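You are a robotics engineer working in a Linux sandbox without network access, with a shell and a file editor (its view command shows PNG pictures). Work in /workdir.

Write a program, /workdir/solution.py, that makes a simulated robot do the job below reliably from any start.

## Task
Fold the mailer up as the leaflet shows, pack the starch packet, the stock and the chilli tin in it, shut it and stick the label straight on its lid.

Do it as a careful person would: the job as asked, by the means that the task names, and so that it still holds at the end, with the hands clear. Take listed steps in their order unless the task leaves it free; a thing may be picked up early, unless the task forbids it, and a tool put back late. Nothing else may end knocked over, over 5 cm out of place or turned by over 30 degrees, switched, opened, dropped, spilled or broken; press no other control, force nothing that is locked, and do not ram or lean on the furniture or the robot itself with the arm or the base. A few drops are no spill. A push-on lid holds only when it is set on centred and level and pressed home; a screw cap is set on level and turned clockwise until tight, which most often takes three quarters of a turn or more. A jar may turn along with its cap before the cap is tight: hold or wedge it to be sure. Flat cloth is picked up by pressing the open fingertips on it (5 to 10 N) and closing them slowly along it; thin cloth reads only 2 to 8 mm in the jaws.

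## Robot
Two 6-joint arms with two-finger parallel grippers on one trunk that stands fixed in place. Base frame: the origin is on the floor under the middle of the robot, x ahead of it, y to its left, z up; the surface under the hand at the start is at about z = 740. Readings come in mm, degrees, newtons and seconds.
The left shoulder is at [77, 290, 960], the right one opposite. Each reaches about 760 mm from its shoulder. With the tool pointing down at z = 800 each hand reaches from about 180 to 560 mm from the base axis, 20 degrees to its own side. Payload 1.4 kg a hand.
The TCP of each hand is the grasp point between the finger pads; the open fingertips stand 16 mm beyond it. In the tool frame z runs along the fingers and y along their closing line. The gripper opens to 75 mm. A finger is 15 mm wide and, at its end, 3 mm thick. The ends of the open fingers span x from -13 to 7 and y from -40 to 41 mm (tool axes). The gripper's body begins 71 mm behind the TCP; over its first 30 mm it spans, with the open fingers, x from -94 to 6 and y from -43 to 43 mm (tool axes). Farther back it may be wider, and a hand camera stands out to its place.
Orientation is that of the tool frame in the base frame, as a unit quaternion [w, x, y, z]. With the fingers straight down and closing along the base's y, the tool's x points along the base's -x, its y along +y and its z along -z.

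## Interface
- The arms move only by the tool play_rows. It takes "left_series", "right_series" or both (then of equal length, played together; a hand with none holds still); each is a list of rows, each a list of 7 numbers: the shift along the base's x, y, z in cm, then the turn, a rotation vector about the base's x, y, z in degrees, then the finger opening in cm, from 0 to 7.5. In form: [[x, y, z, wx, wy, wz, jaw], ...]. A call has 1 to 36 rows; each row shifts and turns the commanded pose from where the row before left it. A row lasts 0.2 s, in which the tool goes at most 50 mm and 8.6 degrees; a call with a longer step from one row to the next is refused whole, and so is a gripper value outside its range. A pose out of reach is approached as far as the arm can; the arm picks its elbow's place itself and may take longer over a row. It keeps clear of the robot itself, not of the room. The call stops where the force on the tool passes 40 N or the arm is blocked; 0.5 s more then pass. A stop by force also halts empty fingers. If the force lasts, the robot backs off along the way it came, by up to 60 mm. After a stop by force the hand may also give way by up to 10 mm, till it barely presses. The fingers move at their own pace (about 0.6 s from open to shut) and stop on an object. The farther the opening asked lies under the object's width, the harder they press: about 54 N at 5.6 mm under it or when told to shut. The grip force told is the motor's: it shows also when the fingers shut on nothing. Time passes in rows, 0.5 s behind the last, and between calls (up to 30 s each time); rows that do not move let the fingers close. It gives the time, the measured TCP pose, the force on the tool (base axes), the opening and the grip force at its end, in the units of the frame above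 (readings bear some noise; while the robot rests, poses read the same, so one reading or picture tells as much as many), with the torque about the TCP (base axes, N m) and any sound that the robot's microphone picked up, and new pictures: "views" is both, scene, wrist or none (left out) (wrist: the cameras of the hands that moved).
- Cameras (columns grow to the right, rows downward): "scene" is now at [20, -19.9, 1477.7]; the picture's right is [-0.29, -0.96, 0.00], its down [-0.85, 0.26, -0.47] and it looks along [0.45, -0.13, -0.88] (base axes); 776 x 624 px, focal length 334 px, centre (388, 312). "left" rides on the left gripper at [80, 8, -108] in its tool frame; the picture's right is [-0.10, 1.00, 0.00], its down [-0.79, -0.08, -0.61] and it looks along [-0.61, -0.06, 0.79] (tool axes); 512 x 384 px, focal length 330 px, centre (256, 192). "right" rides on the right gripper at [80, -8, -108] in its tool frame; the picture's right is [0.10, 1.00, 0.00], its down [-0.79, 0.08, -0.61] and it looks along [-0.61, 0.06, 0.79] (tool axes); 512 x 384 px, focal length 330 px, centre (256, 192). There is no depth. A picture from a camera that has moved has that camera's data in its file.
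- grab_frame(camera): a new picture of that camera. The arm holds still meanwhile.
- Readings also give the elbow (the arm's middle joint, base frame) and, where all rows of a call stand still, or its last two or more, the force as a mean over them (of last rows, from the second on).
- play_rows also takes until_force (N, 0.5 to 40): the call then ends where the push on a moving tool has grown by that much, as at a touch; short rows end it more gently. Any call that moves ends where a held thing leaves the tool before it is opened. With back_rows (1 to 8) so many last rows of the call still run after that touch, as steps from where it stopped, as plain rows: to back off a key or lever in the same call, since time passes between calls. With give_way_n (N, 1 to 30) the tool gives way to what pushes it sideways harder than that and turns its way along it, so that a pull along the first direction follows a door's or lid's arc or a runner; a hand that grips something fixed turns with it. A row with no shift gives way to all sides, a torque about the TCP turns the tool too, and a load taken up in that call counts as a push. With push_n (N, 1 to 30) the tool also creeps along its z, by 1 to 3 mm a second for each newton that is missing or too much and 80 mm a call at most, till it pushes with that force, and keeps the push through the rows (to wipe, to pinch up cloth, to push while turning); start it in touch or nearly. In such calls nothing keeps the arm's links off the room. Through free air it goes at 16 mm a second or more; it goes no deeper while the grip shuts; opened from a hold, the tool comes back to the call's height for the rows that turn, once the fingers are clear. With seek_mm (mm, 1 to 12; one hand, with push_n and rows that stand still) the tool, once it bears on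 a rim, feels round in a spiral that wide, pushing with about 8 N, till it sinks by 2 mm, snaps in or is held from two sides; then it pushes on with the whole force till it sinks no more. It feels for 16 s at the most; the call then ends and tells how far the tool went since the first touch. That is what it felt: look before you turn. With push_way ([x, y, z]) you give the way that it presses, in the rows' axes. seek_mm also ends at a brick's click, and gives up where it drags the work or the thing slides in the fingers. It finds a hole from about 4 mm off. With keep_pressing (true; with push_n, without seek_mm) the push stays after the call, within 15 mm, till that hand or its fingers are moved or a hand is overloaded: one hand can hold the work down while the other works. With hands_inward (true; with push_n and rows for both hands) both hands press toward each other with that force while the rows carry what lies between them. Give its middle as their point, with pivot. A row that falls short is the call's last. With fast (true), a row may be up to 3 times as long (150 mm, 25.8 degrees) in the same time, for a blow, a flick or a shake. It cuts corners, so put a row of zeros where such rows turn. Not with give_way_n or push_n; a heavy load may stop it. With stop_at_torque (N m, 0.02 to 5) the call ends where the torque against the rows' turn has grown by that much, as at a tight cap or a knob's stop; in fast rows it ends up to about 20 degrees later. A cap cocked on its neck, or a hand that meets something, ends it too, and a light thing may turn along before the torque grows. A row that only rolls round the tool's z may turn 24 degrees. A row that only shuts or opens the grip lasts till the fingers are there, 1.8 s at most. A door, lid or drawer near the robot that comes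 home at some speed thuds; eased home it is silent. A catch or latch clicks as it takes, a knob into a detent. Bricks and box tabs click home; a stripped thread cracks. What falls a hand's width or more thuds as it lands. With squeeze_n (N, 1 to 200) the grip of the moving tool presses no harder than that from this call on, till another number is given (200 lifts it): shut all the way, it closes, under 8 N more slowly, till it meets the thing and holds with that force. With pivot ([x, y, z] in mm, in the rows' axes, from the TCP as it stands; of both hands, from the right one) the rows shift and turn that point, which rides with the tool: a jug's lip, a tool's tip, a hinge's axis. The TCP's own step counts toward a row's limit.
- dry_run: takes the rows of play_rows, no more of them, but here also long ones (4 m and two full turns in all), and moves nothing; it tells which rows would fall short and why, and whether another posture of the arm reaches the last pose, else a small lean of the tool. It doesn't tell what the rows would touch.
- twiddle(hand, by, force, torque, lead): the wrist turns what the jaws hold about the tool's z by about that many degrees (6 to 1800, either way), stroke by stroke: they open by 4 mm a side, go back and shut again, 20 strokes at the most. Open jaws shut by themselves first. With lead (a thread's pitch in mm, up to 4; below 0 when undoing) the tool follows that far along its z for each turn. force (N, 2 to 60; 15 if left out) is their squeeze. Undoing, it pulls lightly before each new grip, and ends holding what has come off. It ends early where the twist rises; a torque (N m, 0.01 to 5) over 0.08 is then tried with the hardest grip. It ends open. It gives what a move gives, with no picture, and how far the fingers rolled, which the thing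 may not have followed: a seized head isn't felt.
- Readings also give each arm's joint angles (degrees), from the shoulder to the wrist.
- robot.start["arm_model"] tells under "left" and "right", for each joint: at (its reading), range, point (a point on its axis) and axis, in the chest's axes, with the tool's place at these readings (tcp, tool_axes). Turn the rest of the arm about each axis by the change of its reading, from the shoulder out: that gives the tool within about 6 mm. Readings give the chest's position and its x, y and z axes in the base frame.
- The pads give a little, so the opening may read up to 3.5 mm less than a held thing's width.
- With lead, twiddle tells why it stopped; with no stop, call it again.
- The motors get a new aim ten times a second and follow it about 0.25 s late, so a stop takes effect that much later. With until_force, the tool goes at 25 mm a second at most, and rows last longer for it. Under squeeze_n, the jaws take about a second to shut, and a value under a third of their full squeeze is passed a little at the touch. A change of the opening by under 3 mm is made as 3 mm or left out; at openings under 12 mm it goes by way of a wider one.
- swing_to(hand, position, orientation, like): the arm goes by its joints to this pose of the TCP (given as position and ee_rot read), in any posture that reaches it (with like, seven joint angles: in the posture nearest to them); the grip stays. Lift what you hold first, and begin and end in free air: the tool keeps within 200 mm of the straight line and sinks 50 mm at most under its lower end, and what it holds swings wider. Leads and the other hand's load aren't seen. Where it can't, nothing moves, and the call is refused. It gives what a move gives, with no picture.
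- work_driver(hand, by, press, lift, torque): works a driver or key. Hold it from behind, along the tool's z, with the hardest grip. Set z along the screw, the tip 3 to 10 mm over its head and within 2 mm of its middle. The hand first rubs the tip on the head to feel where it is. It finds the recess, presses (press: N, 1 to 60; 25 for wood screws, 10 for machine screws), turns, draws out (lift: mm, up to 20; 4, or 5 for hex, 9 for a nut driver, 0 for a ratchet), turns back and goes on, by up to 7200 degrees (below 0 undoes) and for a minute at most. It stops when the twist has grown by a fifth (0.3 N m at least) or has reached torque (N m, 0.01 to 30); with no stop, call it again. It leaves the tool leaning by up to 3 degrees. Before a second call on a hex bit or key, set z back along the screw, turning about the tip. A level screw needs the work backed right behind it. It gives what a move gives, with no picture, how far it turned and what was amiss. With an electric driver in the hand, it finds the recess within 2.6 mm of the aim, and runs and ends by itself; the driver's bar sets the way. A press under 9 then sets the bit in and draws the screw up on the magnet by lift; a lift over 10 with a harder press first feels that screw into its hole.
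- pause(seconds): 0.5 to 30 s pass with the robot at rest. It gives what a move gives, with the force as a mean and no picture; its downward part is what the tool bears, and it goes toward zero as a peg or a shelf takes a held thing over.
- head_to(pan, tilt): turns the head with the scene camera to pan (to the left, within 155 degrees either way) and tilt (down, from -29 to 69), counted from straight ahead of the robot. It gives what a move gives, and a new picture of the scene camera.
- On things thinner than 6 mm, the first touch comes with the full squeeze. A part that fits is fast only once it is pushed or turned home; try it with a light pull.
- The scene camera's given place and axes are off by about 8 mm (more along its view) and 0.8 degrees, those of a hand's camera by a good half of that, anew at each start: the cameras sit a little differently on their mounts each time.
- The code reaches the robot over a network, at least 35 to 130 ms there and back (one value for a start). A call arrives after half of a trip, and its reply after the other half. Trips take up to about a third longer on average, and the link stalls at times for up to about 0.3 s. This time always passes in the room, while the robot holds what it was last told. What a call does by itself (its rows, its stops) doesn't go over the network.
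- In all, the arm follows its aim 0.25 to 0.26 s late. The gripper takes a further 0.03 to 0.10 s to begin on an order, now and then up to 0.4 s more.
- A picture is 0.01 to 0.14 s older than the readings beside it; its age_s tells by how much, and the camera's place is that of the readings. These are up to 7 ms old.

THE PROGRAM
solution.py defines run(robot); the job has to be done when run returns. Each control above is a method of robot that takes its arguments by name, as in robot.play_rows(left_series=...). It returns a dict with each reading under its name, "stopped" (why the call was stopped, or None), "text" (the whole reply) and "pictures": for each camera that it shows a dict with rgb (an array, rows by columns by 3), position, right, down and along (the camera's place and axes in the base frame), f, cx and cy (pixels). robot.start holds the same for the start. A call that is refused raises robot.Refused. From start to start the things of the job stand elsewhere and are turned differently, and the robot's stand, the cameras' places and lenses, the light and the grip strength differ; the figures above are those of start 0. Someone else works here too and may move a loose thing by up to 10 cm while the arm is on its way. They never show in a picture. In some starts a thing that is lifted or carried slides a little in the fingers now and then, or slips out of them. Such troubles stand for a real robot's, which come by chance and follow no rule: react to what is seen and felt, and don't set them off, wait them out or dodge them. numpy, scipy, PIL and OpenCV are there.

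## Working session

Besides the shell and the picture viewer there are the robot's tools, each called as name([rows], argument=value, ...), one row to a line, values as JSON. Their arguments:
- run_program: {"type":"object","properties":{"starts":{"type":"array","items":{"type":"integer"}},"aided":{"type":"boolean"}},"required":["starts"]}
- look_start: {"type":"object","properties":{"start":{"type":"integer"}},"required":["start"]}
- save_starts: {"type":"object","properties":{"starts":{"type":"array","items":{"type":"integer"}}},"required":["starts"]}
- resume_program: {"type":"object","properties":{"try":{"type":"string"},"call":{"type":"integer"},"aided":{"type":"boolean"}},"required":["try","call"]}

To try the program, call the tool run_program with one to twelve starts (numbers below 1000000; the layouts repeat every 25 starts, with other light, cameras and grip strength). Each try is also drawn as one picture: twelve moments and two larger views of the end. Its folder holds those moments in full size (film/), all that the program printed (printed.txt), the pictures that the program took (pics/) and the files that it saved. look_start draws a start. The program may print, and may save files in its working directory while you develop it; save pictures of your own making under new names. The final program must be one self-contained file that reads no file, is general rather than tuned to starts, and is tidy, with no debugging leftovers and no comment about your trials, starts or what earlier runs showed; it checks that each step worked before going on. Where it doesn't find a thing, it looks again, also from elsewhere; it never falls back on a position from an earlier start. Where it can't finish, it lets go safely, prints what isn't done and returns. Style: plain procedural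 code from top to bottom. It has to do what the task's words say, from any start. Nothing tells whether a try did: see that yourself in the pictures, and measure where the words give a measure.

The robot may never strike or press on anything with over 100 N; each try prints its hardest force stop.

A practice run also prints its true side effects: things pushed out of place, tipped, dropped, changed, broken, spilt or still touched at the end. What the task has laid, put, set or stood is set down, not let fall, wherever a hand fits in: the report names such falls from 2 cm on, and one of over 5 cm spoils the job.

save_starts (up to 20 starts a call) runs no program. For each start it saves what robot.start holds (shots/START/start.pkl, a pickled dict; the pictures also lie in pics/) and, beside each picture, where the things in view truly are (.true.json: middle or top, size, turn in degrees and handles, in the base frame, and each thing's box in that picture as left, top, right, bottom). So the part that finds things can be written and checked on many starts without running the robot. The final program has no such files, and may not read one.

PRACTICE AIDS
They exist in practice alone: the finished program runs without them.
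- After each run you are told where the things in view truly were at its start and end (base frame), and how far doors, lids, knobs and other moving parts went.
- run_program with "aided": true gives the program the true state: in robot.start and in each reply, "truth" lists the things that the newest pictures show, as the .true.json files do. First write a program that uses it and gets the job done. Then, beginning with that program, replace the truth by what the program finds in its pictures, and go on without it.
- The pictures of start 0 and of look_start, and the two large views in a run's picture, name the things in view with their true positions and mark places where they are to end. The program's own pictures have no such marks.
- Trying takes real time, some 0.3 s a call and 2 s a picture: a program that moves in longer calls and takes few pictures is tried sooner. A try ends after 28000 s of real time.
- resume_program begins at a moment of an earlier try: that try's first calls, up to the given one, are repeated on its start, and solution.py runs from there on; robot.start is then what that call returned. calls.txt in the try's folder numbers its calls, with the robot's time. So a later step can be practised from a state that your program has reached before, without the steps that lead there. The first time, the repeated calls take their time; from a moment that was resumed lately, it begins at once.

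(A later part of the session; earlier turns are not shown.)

```bash
cd /workdir && cat src/p1.py src/p2.py
```

```text
"""Folds the mailer, packs it, shuts it and labels it.

Lengths are in mm, angles in degrees, forces in N. The mailer's frame has its origin on the table under the middle
of the base, u toward the lid, v to the left and z up. Hand poses are written for the left hand in that frame and are
mirrored for the right one. An aim is (TCP, tool axes, jaw opening, force that the fingertips are to exert).
"""
import re
from contextlib import suppress

import cv2
import numpy as np
from scipy.optimize import least_squares
from scipy.spatial.transform import Rotation

LEFT, RIGHT, HEAD = 1, -1, 0
HANDS = (LEFT, RIGHT)
NAME = {LEFT: 'left', RIGHT: 'right', HEAD: 'scene'}
TABLE = 740.0
UP = np.array([0.0, 0, 1])
NO_PUSH = np.zeros(3)
S = {}


class Trouble(Exception):
    """A step did not go as planned."""


def require(condition, complaint):
    if not condition:
        raise Trouble(complaint)


# ---------------------------------------------------------------- arms

DOWN = np.diag([-1.0, 1.0, -1.0])
MIRROR = np.diag([1.0, -1.0, 1.0])
TIP, PALM = np.array([2.0, 0, 16]), np.array([6.0, 0, -71])
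LINKS = np.array([[20.1, 0, 0], [0, 0, 263.8], [-60.1, 0, 244.9], [0, 0, 73.8], [0, 0, 0], [43.9, 0, 166.3]])
LOWEST = np.array([-146.0, -86, 16, -88, 4, -118])
HIGHEST = np.array([171.0, 116, 173, 88, 176, 118])
STIFFNESS = np.array([80.0, 72, 65, 13, 13, 10])  # N m per radian
DEAD_BAND = np.array([0.18, 0.62, 0.4, 0.25, 0.3, 0.3])


def cos_sin(degrees):
    return np.cos(np.radians(degrees)), np.sin(np.radians(degrees))


def turn(vector):
    return Rotation.from_rotvec(vector, degrees=True).as_matrix()


def turn_of(R):
    return Rotation.from_matrix(R).as_rotvec(degrees=True)


def spin(axis, degrees):
    c, s = cos_sin(degrees)
    i, j = (axis + 1) % 3, (axis + 2) % 3
    R = np.eye(3)
    R[i, i], R[i, j], R[j, i], R[j, j] = c, -s, s, c
    return R


def forward(side, q):
    """TCP and tool axes at these joint angles, with a point on each joint's axis and that axis."""
    p, R, points, axes = np.array([60.0, side * 300, 959.8]), np.eye(3), [], []
    for angle, axis, sign, link in zip(q - [0, 0, 0, 0, 90, 0], (2, 1, 1, 1, 0, 2), (-side, 1, 1, 1, -side, -side), LINKS):
        points.append(p)
        axes.append(sign * R[:, axis])
        R = R @ spin(axis, sign * angle)
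        p = p + R @ link
    return p, R, np.array(points), np.array(axes)


def inverse(side, p, R):
    wrist = p - R @ LINKS[5] - [60, side * 300, 959.8]
    heading = np.degrees(np.arctan2(wrist[1], wrist[0]))
    local = spin(2, -heading) @ R
    pitch = np.degrees(np.arctan2(local[0, 2], local[2, 2])) % 360
    swing = np.degrees(np.arcsin(np.clip(local[1, 2], -1, 1)))
    rest = spin(0, swing) @ spin(1, -pitch) @ local
    roll = np.degrees(np.arctan2(rest[1, 0], rest[0, 0]))
    c, s = cos_sin(pitch)
    out, up = np.hypot(wrist[0], wrist[1]) - 20.1 - 73.8 * s, wrist[2] - 73.8 * c
    upper, lower = 263.8, np.hypot(60.1, 244.9)
    bend = np.arccos(np.clip((out ** 2 + up ** 2 - upper ** 2 - lower ** 2) / (2 * upper * lower), -1, 1))
    shoulder = np.degrees(np.arctan2(out, up) - np.arctan2(lower * np.sin(bend), upper + lower * np.cos(bend)))
    elbow = np.degrees(bend + np.arctan2(60.1, 244.9))
    return np.array([-side * heading, shoulder, elbow, pitch - shoulder - elbow, 90 + side * swing, -side * roll])


def read_pose(side):
    w, x, y, z = S['reply'][NAME[side] + '_ee_rot']
    return np.array(S['reply'][NAME[side] + '_position'], float), Rotation.from_quat([x, y, z, w]).as_matrix()


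def opening(side):
    return S['reply'][NAME[side] + '_width']


def joints_for(side, aim):
    """The joint readings at which the hand is truly at the aim."""
    return inverse(side, *aim[:2]) - S['errors'][side][:6]


def measured(side):
    return forward(side, inverse(side, *read_pose(side)) + S['errors'][side][:6])[:2]


def leeway(side, aim):
    """Degrees left to the nearest joint limit."""
    q = joints_for(side, aim)
    return min((q - LOWEST).min(), (HIGHEST - q).min())


def within_reach(side, aim, offset=TIP, margin=1):
    """The aim, leaned forward about its fingertip as far as elbow and wrist need it."""
    R, tip, axis = aim[1], aim[0] + aim[1] @ offset, mailer_frame()[1][:, 1]
    for _ in range(30):
        q = joints_for(side, (tip - R @ offset, R))
        excess = max(LOWEST[2] + 3 * margin - q[2], q[3] + margin - HIGHEST[3])
        if excess <= 0:
            break
        R = turn(-min(2, 0.3 + excess / 3) * axis) @ R
    return tip - R @ offset, R, *aim[2:]


def tip_error(side):
    (p, R), aim = measured(side), S['aim'][side]
    return p + R @ TIP - aim[0] - aim[1] @ TIP


def rebase(side, jaw):
    S['command'][side] = read_pose(side)
    S['aim'][side] = (*measured(side), jaw, NO_PUSH)
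    S['lead'][side] = np.zeros(6)


def trim(side):
    """In free air, takes what the hand lacks of its aim into the next command."""
    (p, R), wanted, command = read_pose(side), forward(side, np.clip(joints_for(side, S['aim'][side]), LOWEST, HIGHEST)), S['command'][side]
    S['command'][side] = command[0] + p - wanted[0], R @ wanted[1].T @ command[1]


def between(start, aims, speed):
    dense = []
    for aim in aims:
        (p, R, jaw, push), rotation = start, turn_of(aim[1] @ start[1].T)
        count = np.ceil(max(np.linalg.norm(aim[0] - p) / speed, np.linalg.norm(rotation) / min(7.0, 1 + speed / 2),
                            np.linalg.norm(aim[3] - push) / max(2.0, speed / 5), 1e-3))
        for share in np.arange(1, count + 1) / count:
            dense.append((p + share * (aim[0] - p), turn(share * rotation) @ R, jaw + share * (aim[2] - jaw), push + share * (aim[3] - push)))
        start = aim
    return dense


def row_to(side, aim, contact):
    """The next row; it leads the soft joints by their dead band and by what the push bends them."""
    aim = within_reach(side, aim)
    q = joints_for(side, aim)
    S['lead'][side] = np.clip(S['lead'][side] + 2 * (q - joints_for(side, S['aim'][side])), -DEAD_BAND, DEAD_BAND)
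    p, R, points, axes = forward(side, q)
    torque = np.cross(axes, (p + R @ contact - points) / 1000) @ aim[3]
    p, R = forward(side, np.clip(q + S['lead'][side] + np.degrees(torque / STIFFNESS), LOWEST, HIGHEST))[:2]
    shift, rotation = p - S['command'][side][0], turn_of(R @ S['command'][side][1].T)
    shift, rotation = shift / max(1, np.linalg.norm(shift) / 49), rotation / max(1, np.linalg.norm(rotation) / 8.5)
    S['command'][side] = S['command'][side][0] + shift, turn(rotation) @ S['command'][side][1]
    S['aim'][side] = aim
    return [*map(float, shift / 10), *map(float, rotation), float(np.clip(aim[2] / 10, 0, 7.5))]


def move(paths, speed=35, rest=0, free=False, views='none', contact=TIP, **options):
    """Moves the hands through their lists of aims at so many mm a row. free: they end in free air."""
    dense = {side: between(S['aim'][side], aims, speed) for side, aims in paths.items()}
    done, count, short_rows = 0, max(map(len, dense.values())) + rest, 0
    while done < count:
        batch, commands, rows = range(done, min(count, done + 36)), [dict(S['command'])], {side: [] for side in dense}
        for i in batch:
            for side, aims in dense.items():
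                rows[side].append(row_to(side, aims[min(i, len(aims) - 1)], contact))
            commands.append(dict(S['command']))
        reply = S['reply'] = S['robot'].play_rows(**{NAME[side] + '_series': rows[side] for side in rows}, **options, views=views if batch.stop == count else 'none')
        S['clicks'] += str(reply.get('heard')).count('click')
        done, stopped = batch.stop, reply['stopped'] or ''
        short = {side: text for side in HANDS for key, text in reply.items() if key.startswith(NAME[side] + ' hand out of reach')}
        if 'left the tool' in stopped:  # card also jumps in the jaws; the callers check what they hold
            done = batch.start + int(re.search(r'\d+', stopped).group())
            count = max(count, done + 2)
            for side in HANDS:
                S['command'][side] = read_pose(side)
                dense.setdefault(side, [S['aim'][side]])
        elif stopped or short:
            row, lack = (float(re.search(pattern, ' '.join(short.values()) + ' row 0 by 99').group(1)) for pattern in (r'row (\d+)', r'by (\d+)'))
            short_rows += 1
            if stopped or lack > 15 or short_rows > 4:
                for side in HANDS if stopped else paths:
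                    rebase(side, 0 if S['aim'][side][2] == 0 and reply[NAME[side] + '_finger_force'] > 5 else opening(side))
                raise Trouble(stopped or 'a pose is out of reach')
            done, S['command'] = batch.start + int(row), commands[int(row)]  # a row that falls a little short only ends the call
            count = max(count, done + (views != 'none' and not reply['pictures']))
            for side in short:
                S['command'][side] = commands[int(row) - 1][side] if S['aim'][side][3].any() else read_pose(side)
    for side in paths if free else ():
        trim(side)


def tool(yaw=0, lean=0, toward=0):
    """Fingers down, turned by yaw, their tips then leaning out toward a heading."""
    return spin(2, toward) @ spin(1, -lean) @ spin(2, yaw - toward) @ DOWN


def mailer_frame():
    return np.array([*S['mailer'][:2], TABLE]), spin(2, S['mailer'][5])


def pose(side, point, R, jaw, finger=0, push=NO_PUSH, frame=None):
    """The aim that puts a fingertip (finger 1 or -1; 0: midway) at the point."""
    origin, axes = frame or mailer_frame()
    flip = MIRROR if side == RIGHT else np.eye(3)
    R, tip, offset = axes @ flip @ R @ flip, origin + axes @ flip @ point, TIP + [0, side * finger * jaw / 2, 0]
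    return within_reach(side, (tip - R @ offset, R, jaw, axes @ flip @ push), offset, 4)


def pressing(aim, force):
    return (*aim[:3], -force * UP)


def backed(aim, distance, jaw=None):
    return aim[0] - distance * aim[1][:, 2], aim[1], aim[2] if jaw is None else jaw, NO_PUSH


def raised(aim, height):
    return aim[0] + height * UP, aim[1], aim[2], NO_PUSH


def swung(aim, point, vector, force=0):
    """The aim turned about a point; point and rotation vector are in the mailer's frame."""
    origin, axes = mailer_frame()
    centre, R = origin + axes @ point, turn(axes @ vector)
    return centre + R @ (aim[0] - centre), R @ aim[1], aim[2], -force * UP


def rise(side, height=130):
    aim = S['aim'][side]
    return [raised(aim, 0), raised(aim, max(0, TABLE + height - aim[0][2]))]


# ---------------------------------------------------------------- the mailer's panels

# name, parent, outline of the left half on the flat blank (u toward the lid, v to the left); the first point lies on the crease
MIDDLE = [('base', None, [(-61.5, 113), (61.5, 113)]),
          ('front', 'base', [(-61.5, 110), (-134, 110)]),
          ('back', 'base', [(61.5, 110), (134.5, 110)]),
          ('lid', 'back', [(134.5, 102), (254.5, 102)]),
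          ('tuck', 'lid', [(254.5, 98), (300, 98), (314, 91), (320.5, 75)])]
SIDES = [('front ear', 'front', [(-63.5, 110), (-63.5, 167.5), (-115, 167.5), (-126, 152), (-130, 134), (-130, 110)]),
         ('back ear', 'back', [(63.5, 110), (63.5, 167.5), (115, 167.5), (126, 152), (130, 134), (130, 110)]),
         ('outer', 'base', [(-61.5, 113), (-61.5, 186), (61.5, 186), (61.5, 113)]),
         ('top', 'outer', [(-58, 186), (-58, 193), (58, 193), (58, 186)]),
         ('inner', 'top', [(-58, 193), (-55.5, 262.5), (55.5, 262.5), (58, 193)]),
         ('wing', 'lid', [(136, 102), (139.5, 120), (150, 136), (167, 153), (186, 166.5), (224, 166.5), (246, 102)])]


def build_model():
    keys, parents, pivots, axes, outlines = [], [], [], [], []
    for name, parent, half in MIDDLE:
        keys.append(name)
        parents.append(parent)
        pivots.append([half[0][0], 0, 0])
        axes.append([0, -np.sign(half[0][0]), 0])
        outlines.append(np.array(half + [(u, -v) for u, v in half[::-1]]))
    for side in HANDS:
        for name, parent, outline in SIDES:
            keys.append((name, side))
            parents.append(parent if parent in keys else (parent, side))
            pivots.append([0, side * outline[0][1], 0])
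            axes.append([side, 0, 0])
            outlines.append(np.array(outline) * [1, side])
    parents = [-1] + [keys.index(parent) for parent in parents[1:]]
    chart = np.full((700, 700), -1, np.int16)
    carries = np.eye(len(keys), dtype=bool)
    for k, outline in enumerate(outlines):
        cv2.fillPoly(chart, [np.round(outline[:, ::-1] + 350).astype(np.int32)], k)
        carries[k] |= carries[max(parents[k], 0)]
    edges = []
    for k, outline in enumerate(outlines):
        for a, b in zip(outline, np.roll(outline, -1, 0)):
            length = np.linalg.norm(b - a)
            along, count = (b - a) / length, int(length / 9)
            out = np.array([along[1], -along[0]]) * np.sign((a - outline.mean(0)) @ [along[1], -along[0]])
            for share in (np.arange(count) + 0.5) / max(count, 1):
                point = a + share * (b - a)
                beyond = chart[tuple(np.round(point + 1.4 * out + 350).astype(int))]
                edges.append([*point, 0, *along, 0, *out, 0, k, beyond < 0 or (beyond != parents[k] and parents[beyond] != k)])
    edges = np.array(edges, float)
    return dict(keys=keys, parents=parents, pivots=np.array(pivots, float), axes=np.array(axes, float), chart=chart, carries=carries, outlines=outlines,
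                points=edges[:, :3], along=edges[:, 3:6], out=edges[:, 6:9], panel=edges[:, 9].astype(int), cut=edges[:, 10] > 0)


M = build_model()


def panel_frames(origin, axes, angles):
    turns, shifts = [axes], [origin + 1.5 * axes[:, 2]]
    for parent, pivot, R in zip(M['parents'][1:], M['pivots'][1:], turn(M['axes'][1:] * angles[1:, None])):
        turns.append(turns[parent] @ R)
        shifts.append(shifts[parent] + turns[parent] @ pivot - turns[-1] @ pivot)
    return np.array(turns), np.array(shifts)
```

```bash
cd /workdir && cat src/p3.py src/p4.py
```

```text
# ---------------------------------------------------------------- pictures

def tones(rgb):
    """Logarithm of the red, and of red over blue."""
    logs = cv2.log(rgb.astype(np.float32) + 8)
    return logs[..., 0], logs[..., 0] - logs[..., 2]


def foreign_mask(rgb, warm):
    """Where the picture shows neither card nor wood."""
    red, warmth = tones(rgb)
    needed = warm - np.interp(red, [4.0, 4.8], [0.07, 0.2])
    return cv2.morphologyEx((cv2.blur(warmth, (3, 3)) < needed).astype(np.uint8), cv2.MORPH_OPEN, np.ones((3, 3), np.uint8))


def edge_maps(rgb):
    """Strength (0 to 1) of steps and grooves in eight directions, in a mix of colours that hides the wood's grain."""
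    red, warmth = tones(rgb)
    plain = cv2.GaussianBlur(red + 0.6 * warmth, (0, 0), 0.9)
    gx, gy = (cv2.Sobel(plain, -1, 1 - i, i, scale=1 / 8) for i in (0, 1))
    gxx, gxy, gyy = (cv2.Sobel(plain, -1, 2 - i, i, scale=1 / 4) for i in (0, 1, 2))
    maps = []
    y, x = np.mgrid[-3:4, -3:4]
    for c, s in zip(*map(np.ndarray.tolist, cos_sin(np.arange(8) * 22.5))):
        line = np.maximum(0, 1 - np.abs(c * x + s * y)) * (np.hypot(x, y) < 3.7)
        line = (line / line.sum()).astype(np.float32)
        step, groove = (cv2.filter2D(g, -1, line) for g in (c * gx + s * gy, c * c * gxx + 2 * c * s * gxy + s * s * gyy))
        maps.append(step * step + 2 * np.maximum(groove, 0) ** 2)
    strongest = np.max(maps, 0)
    return maps / (cv2.dilate(strongest, np.ones((5, 5), np.uint8)) + 2 * cv2.blur(np.minimum(strongest, 4e-4), (15, 15)) + 1e-4)


def project(view, points):
    local = (points - view['position']) @ view['axes']
    return view['centre'] + view['f'] * local[..., :2] / np.maximum(local[..., 2:], 1)


def true_camera(view, errors):
    """Position and axes of a view's camera, given the errors of its arm's joints (6) and of its mount (6)."""
    position, axes = view['told']
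    if view['camera'] == HEAD:
        return position + errors[6:9], turn(errors[9:]) @ axes
    (p0, R0), (p1, R1) = (forward(view['camera'], view['joints'] + offsets)[:2] for offsets in (0, errors[:6]))
    return p1 + R1 @ (R0.T @ (position - p0) + errors[6:9]), R1 @ turn(errors[9:]) @ R0.T @ axes


def plain_view(camera):
    picture = S['reply']['pictures'][NAME[camera]]
    view = dict(camera=camera, rgb=picture['rgb'], f=picture['f'], centre=np.array([picture['cx'], picture['cy']]) - 0.5,
                told=(np.array(picture['position'], float), np.array([picture['right'], picture['down'], picture['along']], float).T),
                joints=camera and inverse(camera, *read_pose(camera)))
    view['position'], view['axes'] = true_camera(view, S['errors'][camera])
    view['pivot'] = view['position'] if camera == HEAD else measured(camera)[0]
    return view


def edge_view(view):
    """The view, halved or cut to the table's middle, with its edge maps."""
    if view['camera'] == HEAD:
        corner = np.clip(project(view, np.array([450.0, 0, TABLE])) - [190, 160], 0, None).astype(int)
        view = dict(view, rgb=view['rgb'][corner[1]:corner[1] + 300, corner[0]:corner[0] + 380], centre=view['centre'] - corner)
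    else:
        view = dict(view, rgb=cv2.resize(view['rgb'], None, fx=0.5, fy=0.5, interpolation=cv2.INTER_AREA), f=view['f'] / 2, centre=view['centre'] / 2 - 0.25)
    foreign = cv2.dilate(foreign_mask(view['rgb'], S['warm'][view['camera']]), np.ones((5, 5), np.uint8)) > 0
    foreign[[0, -1]] = foreign[:, [0, -1]] = True
    sharp = edge_maps(view['rgb']) * ~foreign
    broad = np.array([cv2.GaussianBlur(cv2.dilate(m, np.ones((3, 3), np.uint8)), (0, 0), 1.5) for m in sharp])
    return dict(view, sharp=sharp, fine=(sharp - 0.25) * ~foreign, broad=(broad - 0.25) * ~foreign)


def fresh_views():
    return [plain_view(camera) for camera, name in NAME.items() if name in S['reply']['pictures']]


def lookup(maps, bins, pixels):
    cells = np.clip(pixels + 0.5, 0, np.array(maps.shape[:0:-1], pixels.dtype) - 1).astype(np.int32)
    return maps[bins, cells[..., 1], cells[..., 0]]


# ---------------------------------------------------------------- fitting the panels to pictures
# A fit's vector x holds the mailer's place and turn (6), each panel's crease angle, and a nudge (6) for each view.

HINGES, VIEWS = 6, 6 + len(M['keys'])


def mailer_axes(x):
    return spin(2, x[5]) @ spin(1, x[4]) @ spin(0, x[3])


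def nudged(view, twist):
    R, pivot = turn(twist[3:]), view['pivot'] + twist[:3]
    return dict(view, position=pivot + R @ (view['position'] - view['pivot']), axes=R @ view['axes'], pivot=pivot)


def seen_edges(view, frames):
    """Points on the panels' edges that no other panel hides, with their pixels and directions."""
    turns, shifts = frames
    k = M['panel']

    def placed(flat):
        return np.einsum('nij,nj->ni', turns[k], flat)

    eyes = np.einsum('kji,kj->ki', turns, view['position'] - shifts)
    inset = np.einsum('kji,nkj->nki', turns, (placed(M['points'] - 3 * M['out']) + shifts[k])[:, None] - shifts, optimize=True)
    behind = inset[..., 2] * np.sign(eyes[:, 2]) < -0.5
    share = eyes[:, 2] / np.where(behind, eyes[:, 2] - inset[..., 2], 1)
    cells = np.clip(eyes[:, :2] + share[..., None] * (inset - eyes)[..., :2] + 350.5, 0, 699).astype(int)
    hidden = (behind & (M['chart'][cells[..., 0], cells[..., 1]] == np.arange(len(turns)))).any(1)
    rim = M['cut'] & (((eyes[k] - M['points']) * M['out']).sum(1) > 0)
    points = placed(M['points'] + np.outer(np.where(rim, 0, 1.5 * np.sign(eyes[k, 2])), UP)) + shifts[k]
    pixels = project(view, points)
    along = project(view, points + placed(M['along'])) - pixels
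    length = np.linalg.norm(along, axis=1) + 1e-6
    normals = along[:, ::-1] * [1, -1] / length[:, None]
    edges = dict(points=points, pixels=pixels, normals=normals, panel=k, weight=np.minimum(length * 9, 8) / 4,
                 bins=np.round(np.arctan2(normals[:, 1], normals[:, 0]) * 8 / np.pi).astype(int) % 8)
    inside = ((pixels > -25) & (pixels < np.add(view['rgb'].shape[1::-1], 25))).all(1)
    keep = ~hidden & inside & ((points - view['position']) @ view['axes'][:, 2] > 40)
    return {key: value[keep] for key, value in edges.items()}


def model_edges(views, x, slopes=False):
    """The visible edge points in each view; slopes: with the change of their pixels per unit of each entry of x."""
    frames = turns, shifts = panel_frames(x[:3], mailer_axes(x), x[HINGES:VIEWS])
    hinge_axes, hinge_points = np.einsum('kij,kj->ki', turns, M['axes']), np.einsum('kij,kj->ki', turns, M['pivots']) + shifts
    found = []
    for i, view in enumerate(views):
        own = slice(VIEWS + 6 * i, VIEWS + 6 * i + 6)
        view = nudged(view, x[own])
        edges = seen_edges(view, frames)
        found.append(edges)
        if slopes:
            points = edges['points'][:, None]
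            motion = np.zeros((len(points), len(x), 3))
            motion[:, :3] = np.eye(3)
            motion[:, 3:6] = np.radians(np.cross([turns[0][:, 0], spin(2, x[5])[:, 1], UP], points - x[:3]))
            motion[:, HINGES:VIEWS] = np.radians(np.cross(hinge_axes, points - hinge_points)) * M['carries'][edges['panel'], :, None]
            motion[:, own] = -np.concatenate([motion[:, :3], np.radians(np.cross(np.eye(3), points - view['pivot']))], 1)
            local, motion = (points - view['position']) @ view['axes'], motion @ view['axes']
            edges['slopes'] = view['f'] * (motion[..., :2] - motion[..., 2:] * local[..., :2] / local[..., 2:]) / local[..., 2:]
    return found


def agreement(views, x, kind='fine'):
    """How much of the pictures' edge the model explains; edges of the model that coincide count once."""
    total = 0
    for view, edges in zip(views, model_edges(views, x)):
        pixels, normals = edges['pixels'].astype(np.float32), edges['normals'].astype(np.float32)
        across, along = ((pixels @ ways.T).T - (pixels * ways).sum(1)[:, None] for ways in (normals, normals[:, ::-1] * np.float32([1, -1])))
        overlap = np.maximum(0, 1 - (across / 2.5) ** 2) * np.maximum(0, 1 - np.abs(along) / 6) * (normals @ normals.T) ** 2
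        total += lookup(view[kind], edges['bins'], pixels) @ (edges['weight'] / np.maximum(1, overlap @ edges['weight'] / 1.5))
    return total


def supported_share(views, x):
    """The share of the model's unhidden edge that the pictures bear out."""
    values = np.concatenate([lookup(view['fine'], edges['bins'], edges['pixels']) for view, edges in zip(views, model_edges(views, x))])
    return (values > 0.05).sum() / ((values != 0).sum() + 10)


def refine(views, x, mean, spread, widths=(4, 3, 2, 1.5, 1.2, 1, 1)):
    """Draws the model's edges onto the nearest edges in the pictures. Returns x and its inverse covariance."""
    offsets = np.arange(-8, 8.1, 0.5)
    for width in widths:
        normal, pull = np.diag(spread ** -2.0), (mean - x) / spread ** 2
        for view, edges in zip(views, model_edges(views, x, True)):
            if not len(edges['bins']):
                continue
            spots = (edges['pixels'][:, None] + offsets[:, None] * edges['normals'][:, None]).astype(np.float32)
            height, breadth = view['rgb'].shape[:2]
            rows = np.clip(spots[..., 1], 0, height - 1) + height * edges['bins'][:, None].astype(np.float32)
            profile = cv2.remap(view['sharp'].reshape(-1, breadth), spots[..., 0], rows, cv2.INTER_LINEAR) ** 2
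            peak = (profile * np.exp(-offsets ** 2 / (2 * width ** 2))).argmax(1)
            profile *= np.abs(offsets - offsets[peak, None]) <= 1.5
            miss = profile @ offsets / (profile.sum(1) + 1e-9)
            weight = edges['weight'] * profile.max(1) * np.exp(-miss ** 2 / (2 * (1.3 * width) ** 2)) / max(width, 1.2) ** 2
            slopes = np.einsum('npi,ni->np', edges['slopes'], edges['normals'])
            normal += slopes.T * weight @ slopes
            pull += slopes.T @ (weight * miss)
        x = x + np.linalg.solve(normal, pull)
    return x, normal


def search(views, x, spread, count, keep):
    """The best of many random steps from x."""
    steps = (S['random'].standard_normal((count, len(x))) * spread).astype(np.float32)
    steps[0] = 0
    scores = np.zeros(count)
    for view, edges in zip(views, model_edges(views, x, True)):
        few = slice(None, None, 1 + len(edges['bins']) // 130)
        pixels = edges['pixels'][few].astype(np.float32) + np.tensordot(steps, edges['slopes'][few].astype(np.float32), (1, 1))
        scores += lookup(view['broad'], edges['bins'][few], pixels) @ edges['weight'][few] * few.step
    return x + steps[np.argsort(-scores)[:keep]]


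def best_fit(views, guesses, mean, spread):
    fits = [refine(views, search(views, guess, spread * 0.3, 500, 1)[0], mean, spread) for guess in guesses]
    return max(fits, key=lambda fit: agreement(views, fit[0]) - 0.5 * (((fit[0] - mean) / spread) ** 2).sum())


def sweep_table(views, x, reach, turns, keep):
    """The best places for the mailer within reach (x, y) of where x has it, at each of these turns."""
    shifts = np.mgrid[-reach[0]:reach[0]:6, -reach[1]:reach[1]:6, :1].reshape(3, -1).T.astype(np.float32)
    best = []
    for by in turns:
        guess = x + by * np.eye(len(x))[5]
        scores = np.zeros(len(shifts))
        for view, edges in zip(views, model_edges(views, guess)):
            few = slice(None, None, 1 + len(edges['bins']) // 110)
            scores += lookup(view['broad'], edges['bins'][few], project(view, edges['points'][few] + shifts[:, None])) @ edges['weight'][few] * few.step
        guess[:3] += shifts[scores.argmax()]
        best.append((scores.max(), guess))
    return [guess for _, guess in sorted(best, key=lambda entry: -entry[0])[:keep]]


# ---------------------------------------------------------------- calibration on the flat blank

ARM_SPREAD = [1.2, 1.3, 1.8, 2.4, 1.6, 2.2, 4, 4, 5, 0.5, 0.5, 0.5]
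ERROR_SPREAD = np.array([[0.01] * 6 + [8, 8, 10, 0.8, 0.8, 0.8], ARM_SPREAD, ARM_SPREAD])
OPEN_TIPS = np.array([[6, -39.5, 16], [6, 39.5, 16]])


def tip_pixels(view, errors):
    p, R = forward(view['camera'], view['joints'] + errors[:6])[:2]
    position, axes = true_camera(view, errors)
    return project(dict(view, position=position, axes=axes), p + OPEN_TIPS @ R.T)


def fingertips(view):
    """Pixels of the open fingertips: the top ends of the two dark shapes near where they are expected."""
    tips = []
    for column, row in np.round(tip_pixels(view, np.zeros(12))).astype(int):
        patch = cv2.resize(view['rgb'][row - 35:row + 45, column - 35:column + 35].max(2), None, fx=4, fy=4, interpolation=cv2.INTER_CUBIC)
        light, dark = np.median(patch[:60]), np.percentile(patch[-60:], 10)
        count, labels, stats, _ = cv2.connectedComponentsWithStats((patch < (light + dark) / 2).astype(np.uint8))
        if count < 2 or light < 1.8 * dark:
            return None
        rows, columns = np.nonzero(labels == 1 + stats[1:, cv2.CC_STAT_AREA].argmax())
        tips.append([column - 35 + (columns[rows < rows.min() + 12].mean() + 0.5) / 4, row - 35 + rows.min() / 4])
    return np.array(tips)


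def sight_blank(view, spread):
    """Where a camera is, reckoned from the flat blank that it sees, or None."""
    edges = edge_view(view)
    mean, spread = np.append(S['mailer'], np.zeros(6)), np.append(np.full(VIEWS, 1e-3), spread)
    x, normal = best_fit([edges], search([edges], mean, spread, 10000, 8), mean, spread)
    if supported_share([edges], x) < 0.5:
        return None
    seen, (origin, axes) = nudged(view, x[VIEWS:]), mailer_frame()
    noise = np.linalg.inv(normal[VIEWS:, VIEWS:]) / 2 + np.diag([0.7, 0.7, 0.7, 0.04, 0.04, 0.04]) * (view['camera'] != HEAD)
    return dict(view=view, axes=axes.T @ seen['axes'], pivot=axes.T @ (seen['pivot'] - origin), arm=seen['axes'].T @ (seen['pivot'] - seen['position']),
                weights=np.linalg.cholesky(np.linalg.inv(noise)).T)


def solve_errors(sights, tips):
    """Finds the joints' and mounts' errors, and the blank's place, that explain all sights and the fingertips' pixels."""
    def misses(values):
        errors, origin, axes = values[3:].reshape(3, 12) * ERROR_SPREAD, np.array([*values[:2], TABLE]), spin(2, values[2])
        rows = [values[3:] / 3]
        for sight in sights:
            position, R = true_camera(sight['view'], errors[sight['view']['camera']])
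            twist = np.append(origin + axes @ sight['pivot'] - position - R @ sight['arm'], turn_of(axes @ sight['axes'] @ R.T))
            rows.append(sight['weights'] @ twist / 3)
        for seen in tips.values():
            if seen:
                view = seen[0][0]
                rows.append((tip_pixels(view, errors[view['camera']]) - np.median([pixels for _, pixels in seen], 0)).ravel() / 4)
        return np.concatenate(rows)

    values = least_squares(misses, np.append(S['mailer'][[0, 1, 5]], S['errors'] / ERROR_SPREAD), loss='soft_l1', max_nfev=12).x
    S['mailer'][[0, 1, 5]], S['errors'] = values[:3], values[3:].reshape(3, 12) * ERROR_SPREAD


# ---------------------------------------------------------------- keeping track of the mailer

NUDGE = {HEAD: [1.5, 1.5, 2.5, 0.15, 0.15, 0.15], LEFT: [1.5, 1.5, 1.5, 0.45, 0.45, 0.45], RIGHT: [1.5, 1.5, 1.5, 0.45, 0.45, 0.45]}


def slot(panel):
    return HINGES + M['keys'].index(panel)


def angle(panel):
    return S['mailer'][slot(panel)]


def scan_crease(views, x, mean, spread, entry):
    """x with the best angle for one crease."""
    trials = [x + (value - x[entry]) * np.eye(len(x))[entry] for value in mean[entry] + np.arange(-2.5, 2.51, 6 / spread[entry]) * spread[entry]]
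    return max(trials, key=lambda trial: agreement(views, trial, 'broad') - 0.5 * ((trial[entry] - mean[entry]) / spread[entry]) ** 2)


def fit_mailer(views, start, shift, expect):
    """Fits the mailer from a place that is right to about shift; expect gives (angle, spread) for the creases that moved."""
    mean = np.r_[start[:2], TABLE, 0, 0, start[5:VIEWS], np.zeros(6 * len(views))]
    spread = np.concatenate([[shift, shift, 0.5, 0.4, 0.4, shift / 3], np.full(VIEWS - HINGES, 2.5), *[NUDGE[view['camera']] for view in views]])
    spread[HINGES] = 1e-3
    for panel, (value, width) in expect.items():
        mean[slot(panel)], spread[slot(panel)] = value, width
    x = best_fit(views, search(views, mean, np.minimum(spread, 20), 5000, 4), mean, spread)[0]
    for entry in HINGES + np.nonzero(spread[HINGES:VIEWS] > 9)[0]:
        x = scan_crease(views, x, mean, spread, entry)
    return refine(views, x, mean, spread, (2, 1.5, 1.2, 1))[0]


def observe(*outcomes, shift=6):
    """Finds the mailer in the newest pictures, in the one of these outcomes that fits best. Returns how far it has moved."""
    views, outcomes = [edge_view(view) for view in fresh_views()], outcomes or [{}]

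    def best(starts, shift):
        return max((fit_mailer(views, start, shift, expect) for start in starts for expect in outcomes), key=lambda x: agreement(views, x))

    x = best([S['mailer']], shift)
    if supported_share(views, x) < 0.58:
        centre = np.r_[S['mailer'][:6], x[HINGES:VIEWS], np.zeros(6 * len(views))]
        x = best([x] + sweep_table(views, centre, (126, 126), np.arange(-36, 37, 3), 2), 6)
        require(supported_share(views, x) > 0.45, 'the mailer is not to be seen')
    moved = np.linalg.norm(x[:2] - S['mailer'][:2])
    S['mailer'] = x[:VIEWS]
    return moved


def park(side):
    place = np.clip(place_of(S['mailer']), [340, -150, -20], [440, 150, 20])
    return pose(side, [-50, 215, 180], tool(0, 10, -90), 50, frame=frame_at(place))


def look(*outcomes, shift=6):
    """Takes the hands that do not hold the mailer up to where their cameras see it, and finds it."""
    move({side: rise(side) + [park(side)] for side in HANDS if side not in S['holds']}, free=True, views='both')
    return observe(*outcomes, shift=shift)


def find_blank():
    """Finds the flat blank in the head's picture."""
    for tilt in (60, 52, 66):
        S['reply'] = S['robot'].head_to(pan=0, tilt=tilt)
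        view = plain_view(HEAD)
        columns, rows = project(view, np.mgrid[320:600:8, -150:150:8, TABLE:TABLE + 1].reshape(3, -1).T).astype(int).T
        S['warm'][HEAD] = np.median(tones(view['rgb'])[1][rows, columns])
        views, spread = [edge_view(view)], np.r_[40, 40, 0.01, 0.01, 0.01, 8, np.full(VIEWS - HINGES, 0.01), ERROR_SPREAD[HEAD, 6:]]
        guesses = sweep_table(views, np.r_[380, 0, TABLE, np.zeros(VIEWS + 3)], (140, 270), np.arange(-80, 81, 2.5), 4)
        x = max((refine(views, guess, guess, spread)[0] for guess in guesses), key=lambda x: agreement(views, x))
        if supported_share(views, x) > 0.55:
            S['mailer'] = x[:VIEWS]
            return view
    raise Trouble('the blank is not to be seen')


def calibrate(scene):
    """Shows the flat blank to each hand's camera from several sides to learn where the hands truly are."""
    sights, tips = [sight_blank(scene, ERROR_SPREAD[HEAD, 6:])], {side: [] for side in HANDS}
    frame = np.array([np.clip(S['mailer'][0], 360, 410), np.clip(S['mailer'][1], -110, 110), TABLE]), np.eye(3)
    stations = [([0, 140, 170], tool(0, 10)), ([-40, 130, 115], tool(80, 8, -90)), ([0, 160, 135], spin(0, -50) @ tool(0, 22)),
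                ([0, 160, 130], tool(-90, 45, -90)), ([-50, 175, 105], tool(-90, 35)), ([-20, 175, 110], tool(0, 15, -60))]
    for count, (point, R) in enumerate(stations):
        move({side: [pose(side, point, R, 75, frame=frame)] for side in HANDS}, rest=1, free=True, views='wrist')
        for view in fresh_views():
            S['warm'].setdefault(view['camera'], np.percentile(tones(view['rgb'])[1], 70))
            sights.append(sight_blank(view, np.repeat([7, 2] if count else [13, 3], 3)))
            pixels = fingertips(view)
            if pixels is not None:
                tips[view['camera']].append((view, pixels))
        sights = [sight for sight in sights if sight]
        solve_errors(sights, tips)
    return all(sum(sight['view']['camera'] == side for sight in sights) >= 4 for side in HANDS)


def map_room(scene):
    """Distance to the nearest other thing for each 4 mm cell of the table; below zero inside one."""
    scene['position'], scene['axes'] = true_camera(scene, S['errors'][HEAD])
    cells = np.moveaxis(np.mgrid[0:1000:4, -700:700:4, TABLE:TABLE + 1][..., 0], 0, -1)
    taken = cv2.remap(foreign_mask(scene['rgb'], S['warm'][HEAD]), project(scene, cells).astype(np.float32), None, cv2.INTER_NEAREST)
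    taken[:76] = 0
    S['room'] = 4 * (cv2.distanceTransform(1 - taken, cv2.DIST_L2, 5) - cv2.distanceTransform(taken, cv2.DIST_L2, 5))


def roomy_place(x, y, yaws, rear=320, wide=270):
    """The place (x, y, yaw) near (x, y) where the mailer, reaching so far to the rear and the sides, is clear of other things."""
    places = np.stack(np.meshgrid(np.arange(320, 460, 5), np.arange(-200, 201, 5), yaws), -1).reshape(-1, 3)
    u, v = np.clip(M['points'][M['cut']][::3, :2], [-wide, -wide], [rear, wide]).T
    c, s = cos_sin(places[:, 2:])
    rows, columns = (places[:, :1] + c * u - s * v) / 4, (places[:, 1:2] + s * u + c * v + 700) / 4
    clear = S['room'][rows.astype(int), columns.astype(int)].min(1)
    cost = 40 * np.maximum(0, 20 - clear) ** 2 + (places[:, 0] - x) ** 2 + 0.6 * (places[:, 1] - y) ** 2 + 25 * places[:, 2] ** 2
    return places[cost.argmin()].astype(float)


def survey():
    table = np.array([0, 0, TABLE]), np.eye(3)
    move({side: rise(side, 230) + [pose(side, [290, 395, 250], tool(0, 10), 75, frame=table)] for side in HANDS}, free=True)
    S['errors'][:] = 0
    scene = find_blank()
    require(calibrate(scene), "the hands' cameras do not find the blank")
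    require(look() < 6, 'the blank has been moved')
    map_room(scene)
```

```bash
cd /workdir && cat src/p5.py
```

```text
# ---------------------------------------------------------------- grips

def unit(vector):
    return np.divide(vector, np.linalg.norm(vector) + 1e-9)


def hold(side, force):
    """Presses the mailer to the table where this hand has it."""
    S['holds'] = {side: pressing(S['aim'][side], force)}
    move({side: [S['holds'][side]]}, 5)


def hold_down(side, u, v, R, jaw, force=20):
    """Holds the card to the table with both fingertips."""
    move({side: rise(side) + [pose(side, [u, v, 130], R, jaw), pose(side, [u, v, 25], R, jaw)]}, free=True)
    move({side: [pose(side, [u, v, 3], R, jaw)]}, 5)
    hold(side, force)


def hold_by_side_panel(side):
    hold_down(side, -25, 182, tool(0, 5), 46)


def keep_up(side, limit=18):
    require(np.linalg.norm(tip_error(side)) < limit, 'a hand is held back')


def holds_card(side):
    return 0.8 < opening(side) < 12


def pinch(side, aim, far=70):
    move({side: [backed(aim, far, 36), backed(aim, 45, 36)]}, free=True)
    move({side: [backed(aim, 0, 36)] + [backed(aim, 0, 0)] * 4}, 12, squeeze_n=200)
    require(holds_card(side), 'the fingers missed the card')


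def let_go(side, jaw=36, far=80):
    aim = S['aim'][side]
    S['holds'].pop(side, None)
    move({side: [backed(aim, 0)] * 2 + [backed(aim, 0, jaw)] * 3 + [backed(aim, far, jaw)]}, 20)


def withdraw(side):
    """Opens a hand and draws it back and up from wherever it has got to."""
    S['holds'].pop(side, None)
    rebase(side, opening(side))
    aim, jaw = S['aim'][side], max(36, opening(side))
    if aim[0][2] < TABLE + 170 or jaw > aim[2]:
        with suppress(Trouble):
            move({side: [backed(aim, 0, jaw)] * 3 + [backed(aim, 60, jaw)]}, 15)
    with suppress(Trouble):
        move({side: rise(side, 170)}, 20)


def release(side):
    """Takes a hand off the mailer, if it is still low."""
    if S['aim'][side][0][2] < TABLE + 100:
        let_go(side, max(36, opening(side)))
        move({side: rise(side, 170)})


def place_of(x):
    return x[[0, 1, 5]]


def frame_at(place):
    return np.array([*place[:2], TABLE]), spin(2, place[2])


def carry(hands, goal):
    """Takes the mailer, held by these hands, to a place (x, y, yaw) on the table."""
    (origin, axes), start = mailer_frame(), place_of(S['mailer'])

    def aim_at(side, share, height):
        p, R = S['aim'][side][:2]
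        there, turned = frame_at(start + share * (goal - start))
        return there + turned @ axes.T @ (p - origin) + height * UP, turned @ axes.T @ R, 0, NO_PUSH

    move({side: [aim_at(side, *stage) for stage in ((0, 3), (0.33, 3), (0.67, 3), (1, 3), (1, 0))] for side in hands}, 10)
    S['mailer'][[0, 1, 5]] = goal


def flap_aim(side, hinge, out, yaw, finger, jaw, a, r, lean, inward=0, along=0):
    """A finger behind a flap at angle a, r from its level crease, pushing toward the crease and along the arc."""
    c, s = cos_sin(a)
    radial, tangent = c * np.array([*out, 0]) + s * UP, c * UP - s * np.array([*out, 0])
    R = tool(yaw, lean, np.degrees(np.arctan2(-out[1], -out[0])))
    return pose(side, np.array([*hinge, 1.5]) + r * radial, R, jaw, finger, along * tangent - inward * radial)


def fold(side, aim_at, angles, force):
    """Pushes a stiff flap through the angles, and harder where the finger lags; the holding hand bears against the push."""
    held, extra = S['holds'][-side], 0
    for first, last in zip(angles, angles[1:]):
        for stroke in (np.linspace(first, last, 4)[1:], [last] * 3):
            aims = [aim_at(a, force(a) + extra) for a in stroke]
            pushes = [aim[3] * [1, 1, 0] for aim in aims]
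            move({side: aims, -side: [(*held[:3], held[3] - unit(push) * min(np.linalg.norm(push), -held[3][2] / 5)) for push in pushes]}, 8)
            lag = -tip_error(side) @ unit(S['aim'][side][3])
            extra = np.clip(extra + 0.17 * lag, -2.5, 4)
            if lag < 9:
                break


# ---------------------------------------------------------------- front and back walls, ears

def drag(places, point):
    """One stroke of both hands, lightly pressed on the mailer, that takes it through three places."""
    spots = {side: [pose(side, point, tool(0, 15, -60), 50, 1, frame=frame_at(place - [0, 0, places[1, 2]])) for place in places] for side in HANDS}
    move({side: [raised(spots[side][0], 100), raised(spots[side][0], 20)] for side in HANDS}, free=True)
    move({side: [spots[side][0], pressing(spots[side][0], 4)] for side in HANDS}, 6)
    for stage in (1, 2):
        pulls = {side: 3.5 * unit(spots[side][stage][0] - spots[side][stage - 1][0]) for side in HANDS}
        move({side: [(*spot[:3], pulls[side] - 4 * UP) for spot in spots[side][stage - 1:stage + 1]] for side in HANDS}, 6, rest=1)
    for _ in range(2):
        lags = {side: -tip_error(side) * [1, 1, 0] for side in HANDS}
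        if max(map(np.linalg.norm, lags.values())) > 5:
            move({side: [(*spots[side][2][:3], S['aim'][side][3] + 0.15 * lags[side])] for side in HANDS}, 6, rest=2)
    S['mailer'][[0, 1, 5]] = places[2]
    ends = {side: (spots[side][2][0] + tip_error(side), *spots[side][2][1:]) for side in HANDS}
    move({side: [ends[side], raised(ends[side], 110)] for side in HANDS}, 25, free=True, views='both')
    observe(shift=15)


def drag_blank(goal):
    """A stroke toward the goal that keeps the flat blank clear of other things."""
    start = place_of(S['mailer'])
    share = min(1, 28 / (abs(goal[2] - start[2]) + 1e-6))
    middle, end = (roomy_place(*(start + part * (goal - start))[:2], [start[2] + part * (goal[2] - start[2])]) for part in (share / 2, share))
    drag(np.array([start, middle, goal if share == 1 else end]), [0, 105, 3])


def align_blank(tolerance=20):
    goal, last = roomy_place(400, 0, np.arange(-12, 13, 3)), np.inf
    for _ in range(8):
        miss = np.linalg.norm((place_of(S['mailer']) - goal) * [1, 1, 3])
        if miss < tolerance or (miss < 70 and miss > last - 10):
            break
        last = miss
        drag_blank(goal)
    require(abs(S['mailer'][5]) < 25, 'the blank does not slide into place')


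def back_ear_aim(side, wall, lean):
    c, s = cos_sin(wall)
    return pose(side, [61.5 + 40 * c - 25 * s, 110, 1.5 + 40 * s + 25 * c], tool(0, lean), 0)


def fold_back_ear(side):
    """Lifts a back ear's edge with a finger pad and folds it flat over, so that it springs back to upright."""
    ear, low = ('back ear', side), (15, 19, 11)[S['tries'] % 3]

    def aim(a, r, lean, inward=0, along=0):
        return flap_aim(side, (92, 110), (0, 1), 0, 1, 50, a, r, lean, inward, along)

    if angle(ear) > 75:
        return
    align_blank(70)
    if angle(('back ear', -side)) > 70:
        pinch(-side, back_ear_aim(-side, 0, 0))
        hold(-side, 15)
    else:
        hold_down(-side, 70, 70, tool(0, 15), 75)
    move({side: [raised(aim(0, 68, low), 110), raised(aim(0, 68, low), 22)]}, free=True)
    move({side: [aim(0, 68, low, 0, -3)] * 2}, 4)
    move({side: [aim(0, 55, low, 0, -3), aim(0, 55, low, 7, -2)]}, 4)
    move({side: [aim(0, 55, low, 7, 1)] + [aim(a, r, lean, inward, 2) for a, r, lean, inward in
                 ((10, 55, low, 7), (20, 55, low, 7), (30, 55, 20, 6), (40, 54, 30, 5), (50, 52, 45, 3), (55, 42, 50, 1))]}, 4)
    move({side: [aim(a, 39, 50, 0, 2) for a in (70, 90, 110, 130, 150, 170)]}, 7, rest=1)
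    move({side: [aim(a, 39, 50) for a in (170, 140, 110, 80, 60)] + [aim(45, 84, 40)]}, 14)
    let_go(-side, max(36, opening(-side)))
    look({ear: (88, 8)}, {ear: (25, 20)})
    require(angle(ear) > 75, 'a back ear does not fold')


def tilt_back_wall(side, by):
    move({side: [swung(S['aim'][side], [61.5, 0, 1.5], [0, -a, 0], 2) for a in np.linspace(0, by, 7)]}, 8)


def raise_back_wall():
    """Hand over hand by its ears; on the way the hands set the blank straight."""
    if angle('back') > 22:
        return
    align_blank(70)
    pinch(LEFT, back_ear_aim(LEFT, angle('back'), 0))
    tilt_back_wall(LEFT, 48 - angle('back'))
    pinch(RIGHT, back_ear_aim(RIGHT, 48, 0))
    carry(HANDS, roomy_place(388, 0, np.arange(-6, 7, 3), rear=268))
    let_go(LEFT)
    tilt_back_wall(RIGHT, 47)
    tilt_back_wall(RIGHT, -47)
    let_go(RIGHT)
    look({'back': (35, 12), 'lid': (-1, 3), ('back ear', LEFT): (90, 4), ('back ear', RIGHT): (90, 4)})
    require(angle('back') > 22, 'the back wall does not stay up')


def front_wall_aim(side, a, along=0, r=None, jaw=60):
    r = r or np.interp(a, [70, 110], [50, 54])
    return flap_aim(side, (-61.5, 82), (-1, 0), -90, -1, jaw, a, r, np.interp(a, [45, 100, 140, 170], [43, 50, 50, 35]), 0, along)


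def reach_under_front_wall(side, a):
    def aim(u, z, lean):
        return pose(side, [u, 82, z], tool(-90, lean), 60, -1)

    move({side: rise(side) + [aim(-145, 125, 10), aim(-141, 65, 22)]}, free=True)
    move({side: [aim(-80 - 50 * cos_sin(a)[0], 50 * cos_sin(a)[1] - 3, 36), front_wall_aim(side, a)]}, 12)


def lift_front_wall(side):
    """Tips the blank back to get a finger under the front wall, presses it flat again, and holds it clear of that wall."""
    def holder(u, tilt=0, force=0):
        return pose(-side, [61.5, 52, 0] + spin(1, tilt) @ [u - 61.5, 0, 3], tool(0, 5), 44, 0, -force * UP)

    def aim(*arguments, **options):
        return front_wall_aim(side, *arguments, **options)

    pinch(-side, back_ear_aim(-side, angle('back'), 35))
    release(side)
    tilt_back_wall(-side, -22)
    reach_under_front_wall(side, 42)
    tilt_back_wall(-side, 6)
    let_go(-side)
    move({-side: rise(-side) + [raised(holder(-20, 40), 50), holder(-20, 40)]}, free=True)
    move({-side: [holder(-20, 30), holder(-20, 18, 1)]}, 6)
    shares = np.linspace(0, 1, 11)[1:]
    move({-side: [holder(-20, 18 * (1 - share), 1 + 13 * share) for share in shares], side: [aim(42, 4.5 * share) for share in shares]}, 10)
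    hold(-side, 20)
    fold(side, aim, [42, 52, 66], lambda a: 5.5)
    move({side: [aim(55, 3)] + [aim(46, 1, jaw=jaw) for jaw in (60, 45, 30, 15, 0, 0, 0)], -side: [holder(-20, 0, 20)]}, 16, squeeze_n=200)
    require(holds_card(side), 'the finger missed the front wall')
    move({-side: [holder(-20), raised(holder(-20), 20), raised(holder(23), 25)], side: [S['aim'][side]]}, 12, views='both')
    observe({'front': (45, 4)}, shift=10)
    move({-side: [raised(holder(23), 15), holder(23)]}, 5)
    hold(-side, 23)
    move({side: [aim(46, 1, jaw=jaw) for jaw in (15, 30, 45, 60)]})


def raise_front_wall():
    """Folds the front wall over until it springs back to upright."""
    side = LEFT if S['mailer'][1] > -30 else RIGHT

    def aim(a, along=0, r=None):
        return front_wall_aim(side, a, along, r)

    def outcome(wall, width, ears):
        return {'front': (wall, width), 'back': (angle('back') - 3, 4), ('front ear', LEFT): (ears, 10), ('front ear', RIGHT): (ears, 10)}

    if angle('front') > 72:
        return
    release(-side)
    if angle('front') < 33:
        lift_front_wall(side)
    else:
        hold_down(-side, 23, 52, tool(0, 5), 44, 23)
        release(side)
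        reach_under_front_wall(side, min(angle('front') - 8, 42))
    fold(side, aim, [46, 65, 85, 105, 125, 140], lambda a: np.interp(a, [46, 65, 140], [3, 6, 8]))
    keep_up(side, 26)
    hold(-side, 10)
    fold(side, aim, [140, 150, 160, 170], lambda a: 8 + (a - 140) * 0.37)
    move({side: [aim(a, (a - 90) * 0.08) for a in (150, 130, 110, 90)] + [aim(70, 0, 58), aim(60, 0, 105)], -side: [pressing(S['aim'][-side], 20)]}, 10)
    look(outcome(90, 7, -38), outcome(55, 12, -5), outcome(10, 12, 0))
    require(angle('front') > 72, 'the front wall does not stay up')


def fold_front_ear(side):
    """Sweeps a front ear into the jaws and rolls it in against the wall, so that it springs back to point at the lid."""
    ear = 'front ear', side

    def aim(wall, a, e, jaw=0, lean=8, height=42):
        """The outer finger at angle a round the ear's crease, the jaws turned to take an ear at angle e."""
        R = spin(1, wall - 90)
        return pose(side, [-61.5, 110, 1.5] + R @ spin(2, -a) @ [-1.5 * (jaw > 0), 39, height], R @ spin(2, -e) @ tool(90, lean, -90), jaw, 1)

    if -side not in S['holds']:
        hold_by_side_panel(-side)
    wall, now = angle('front'), angle(ear)
    first = next(e for e in np.arange(now, 90, 2) if min(leeway(side, aim(wall, now - 30, e, 66, -10)), leeway(side, aim(wall, e, e))) > 3)
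    above = aim(wall, now - 30, first, 66, -10)
    move({side: rise(side, 150) + [aim(wall, now - 30, max(first, 50), 66, 0, 150), raised(above, 70), raised(above, 45)]}, free=True)
    move({side: [above, aim(wall, (now - 30 + first) / 2, first, 66, -10), aim(87, first, first, 66, 0)]
          + [aim(85, first, first, jaw) for jaw in (50, 35, 20, 8, 0, 0, 0)]}, 11, squeeze_n=200)
    require(holds_card(side), 'the fingers missed a front ear')
    move({side: [aim(83, e, e) for e in np.linspace(first, 168, 12)]}, 10, rest=8)
    move({side: [aim(84, e, e) for e in (140, 120, 100, 86)]}, 12)
    let_go(side, 36, 70)
    look({ear: (85, 8), 'front': (87, 4)}, {ear: (10, 25), 'front': (87, 5)})
    require(angle(ear) > 72, 'a front ear does not stay in')


def fold_front_ears():
    first = next(iter(S['holds']), LEFT)
    for side in (first, -first):
        if angle(('front ear', side)) <= 72:
            fold_front_ear(side)
```

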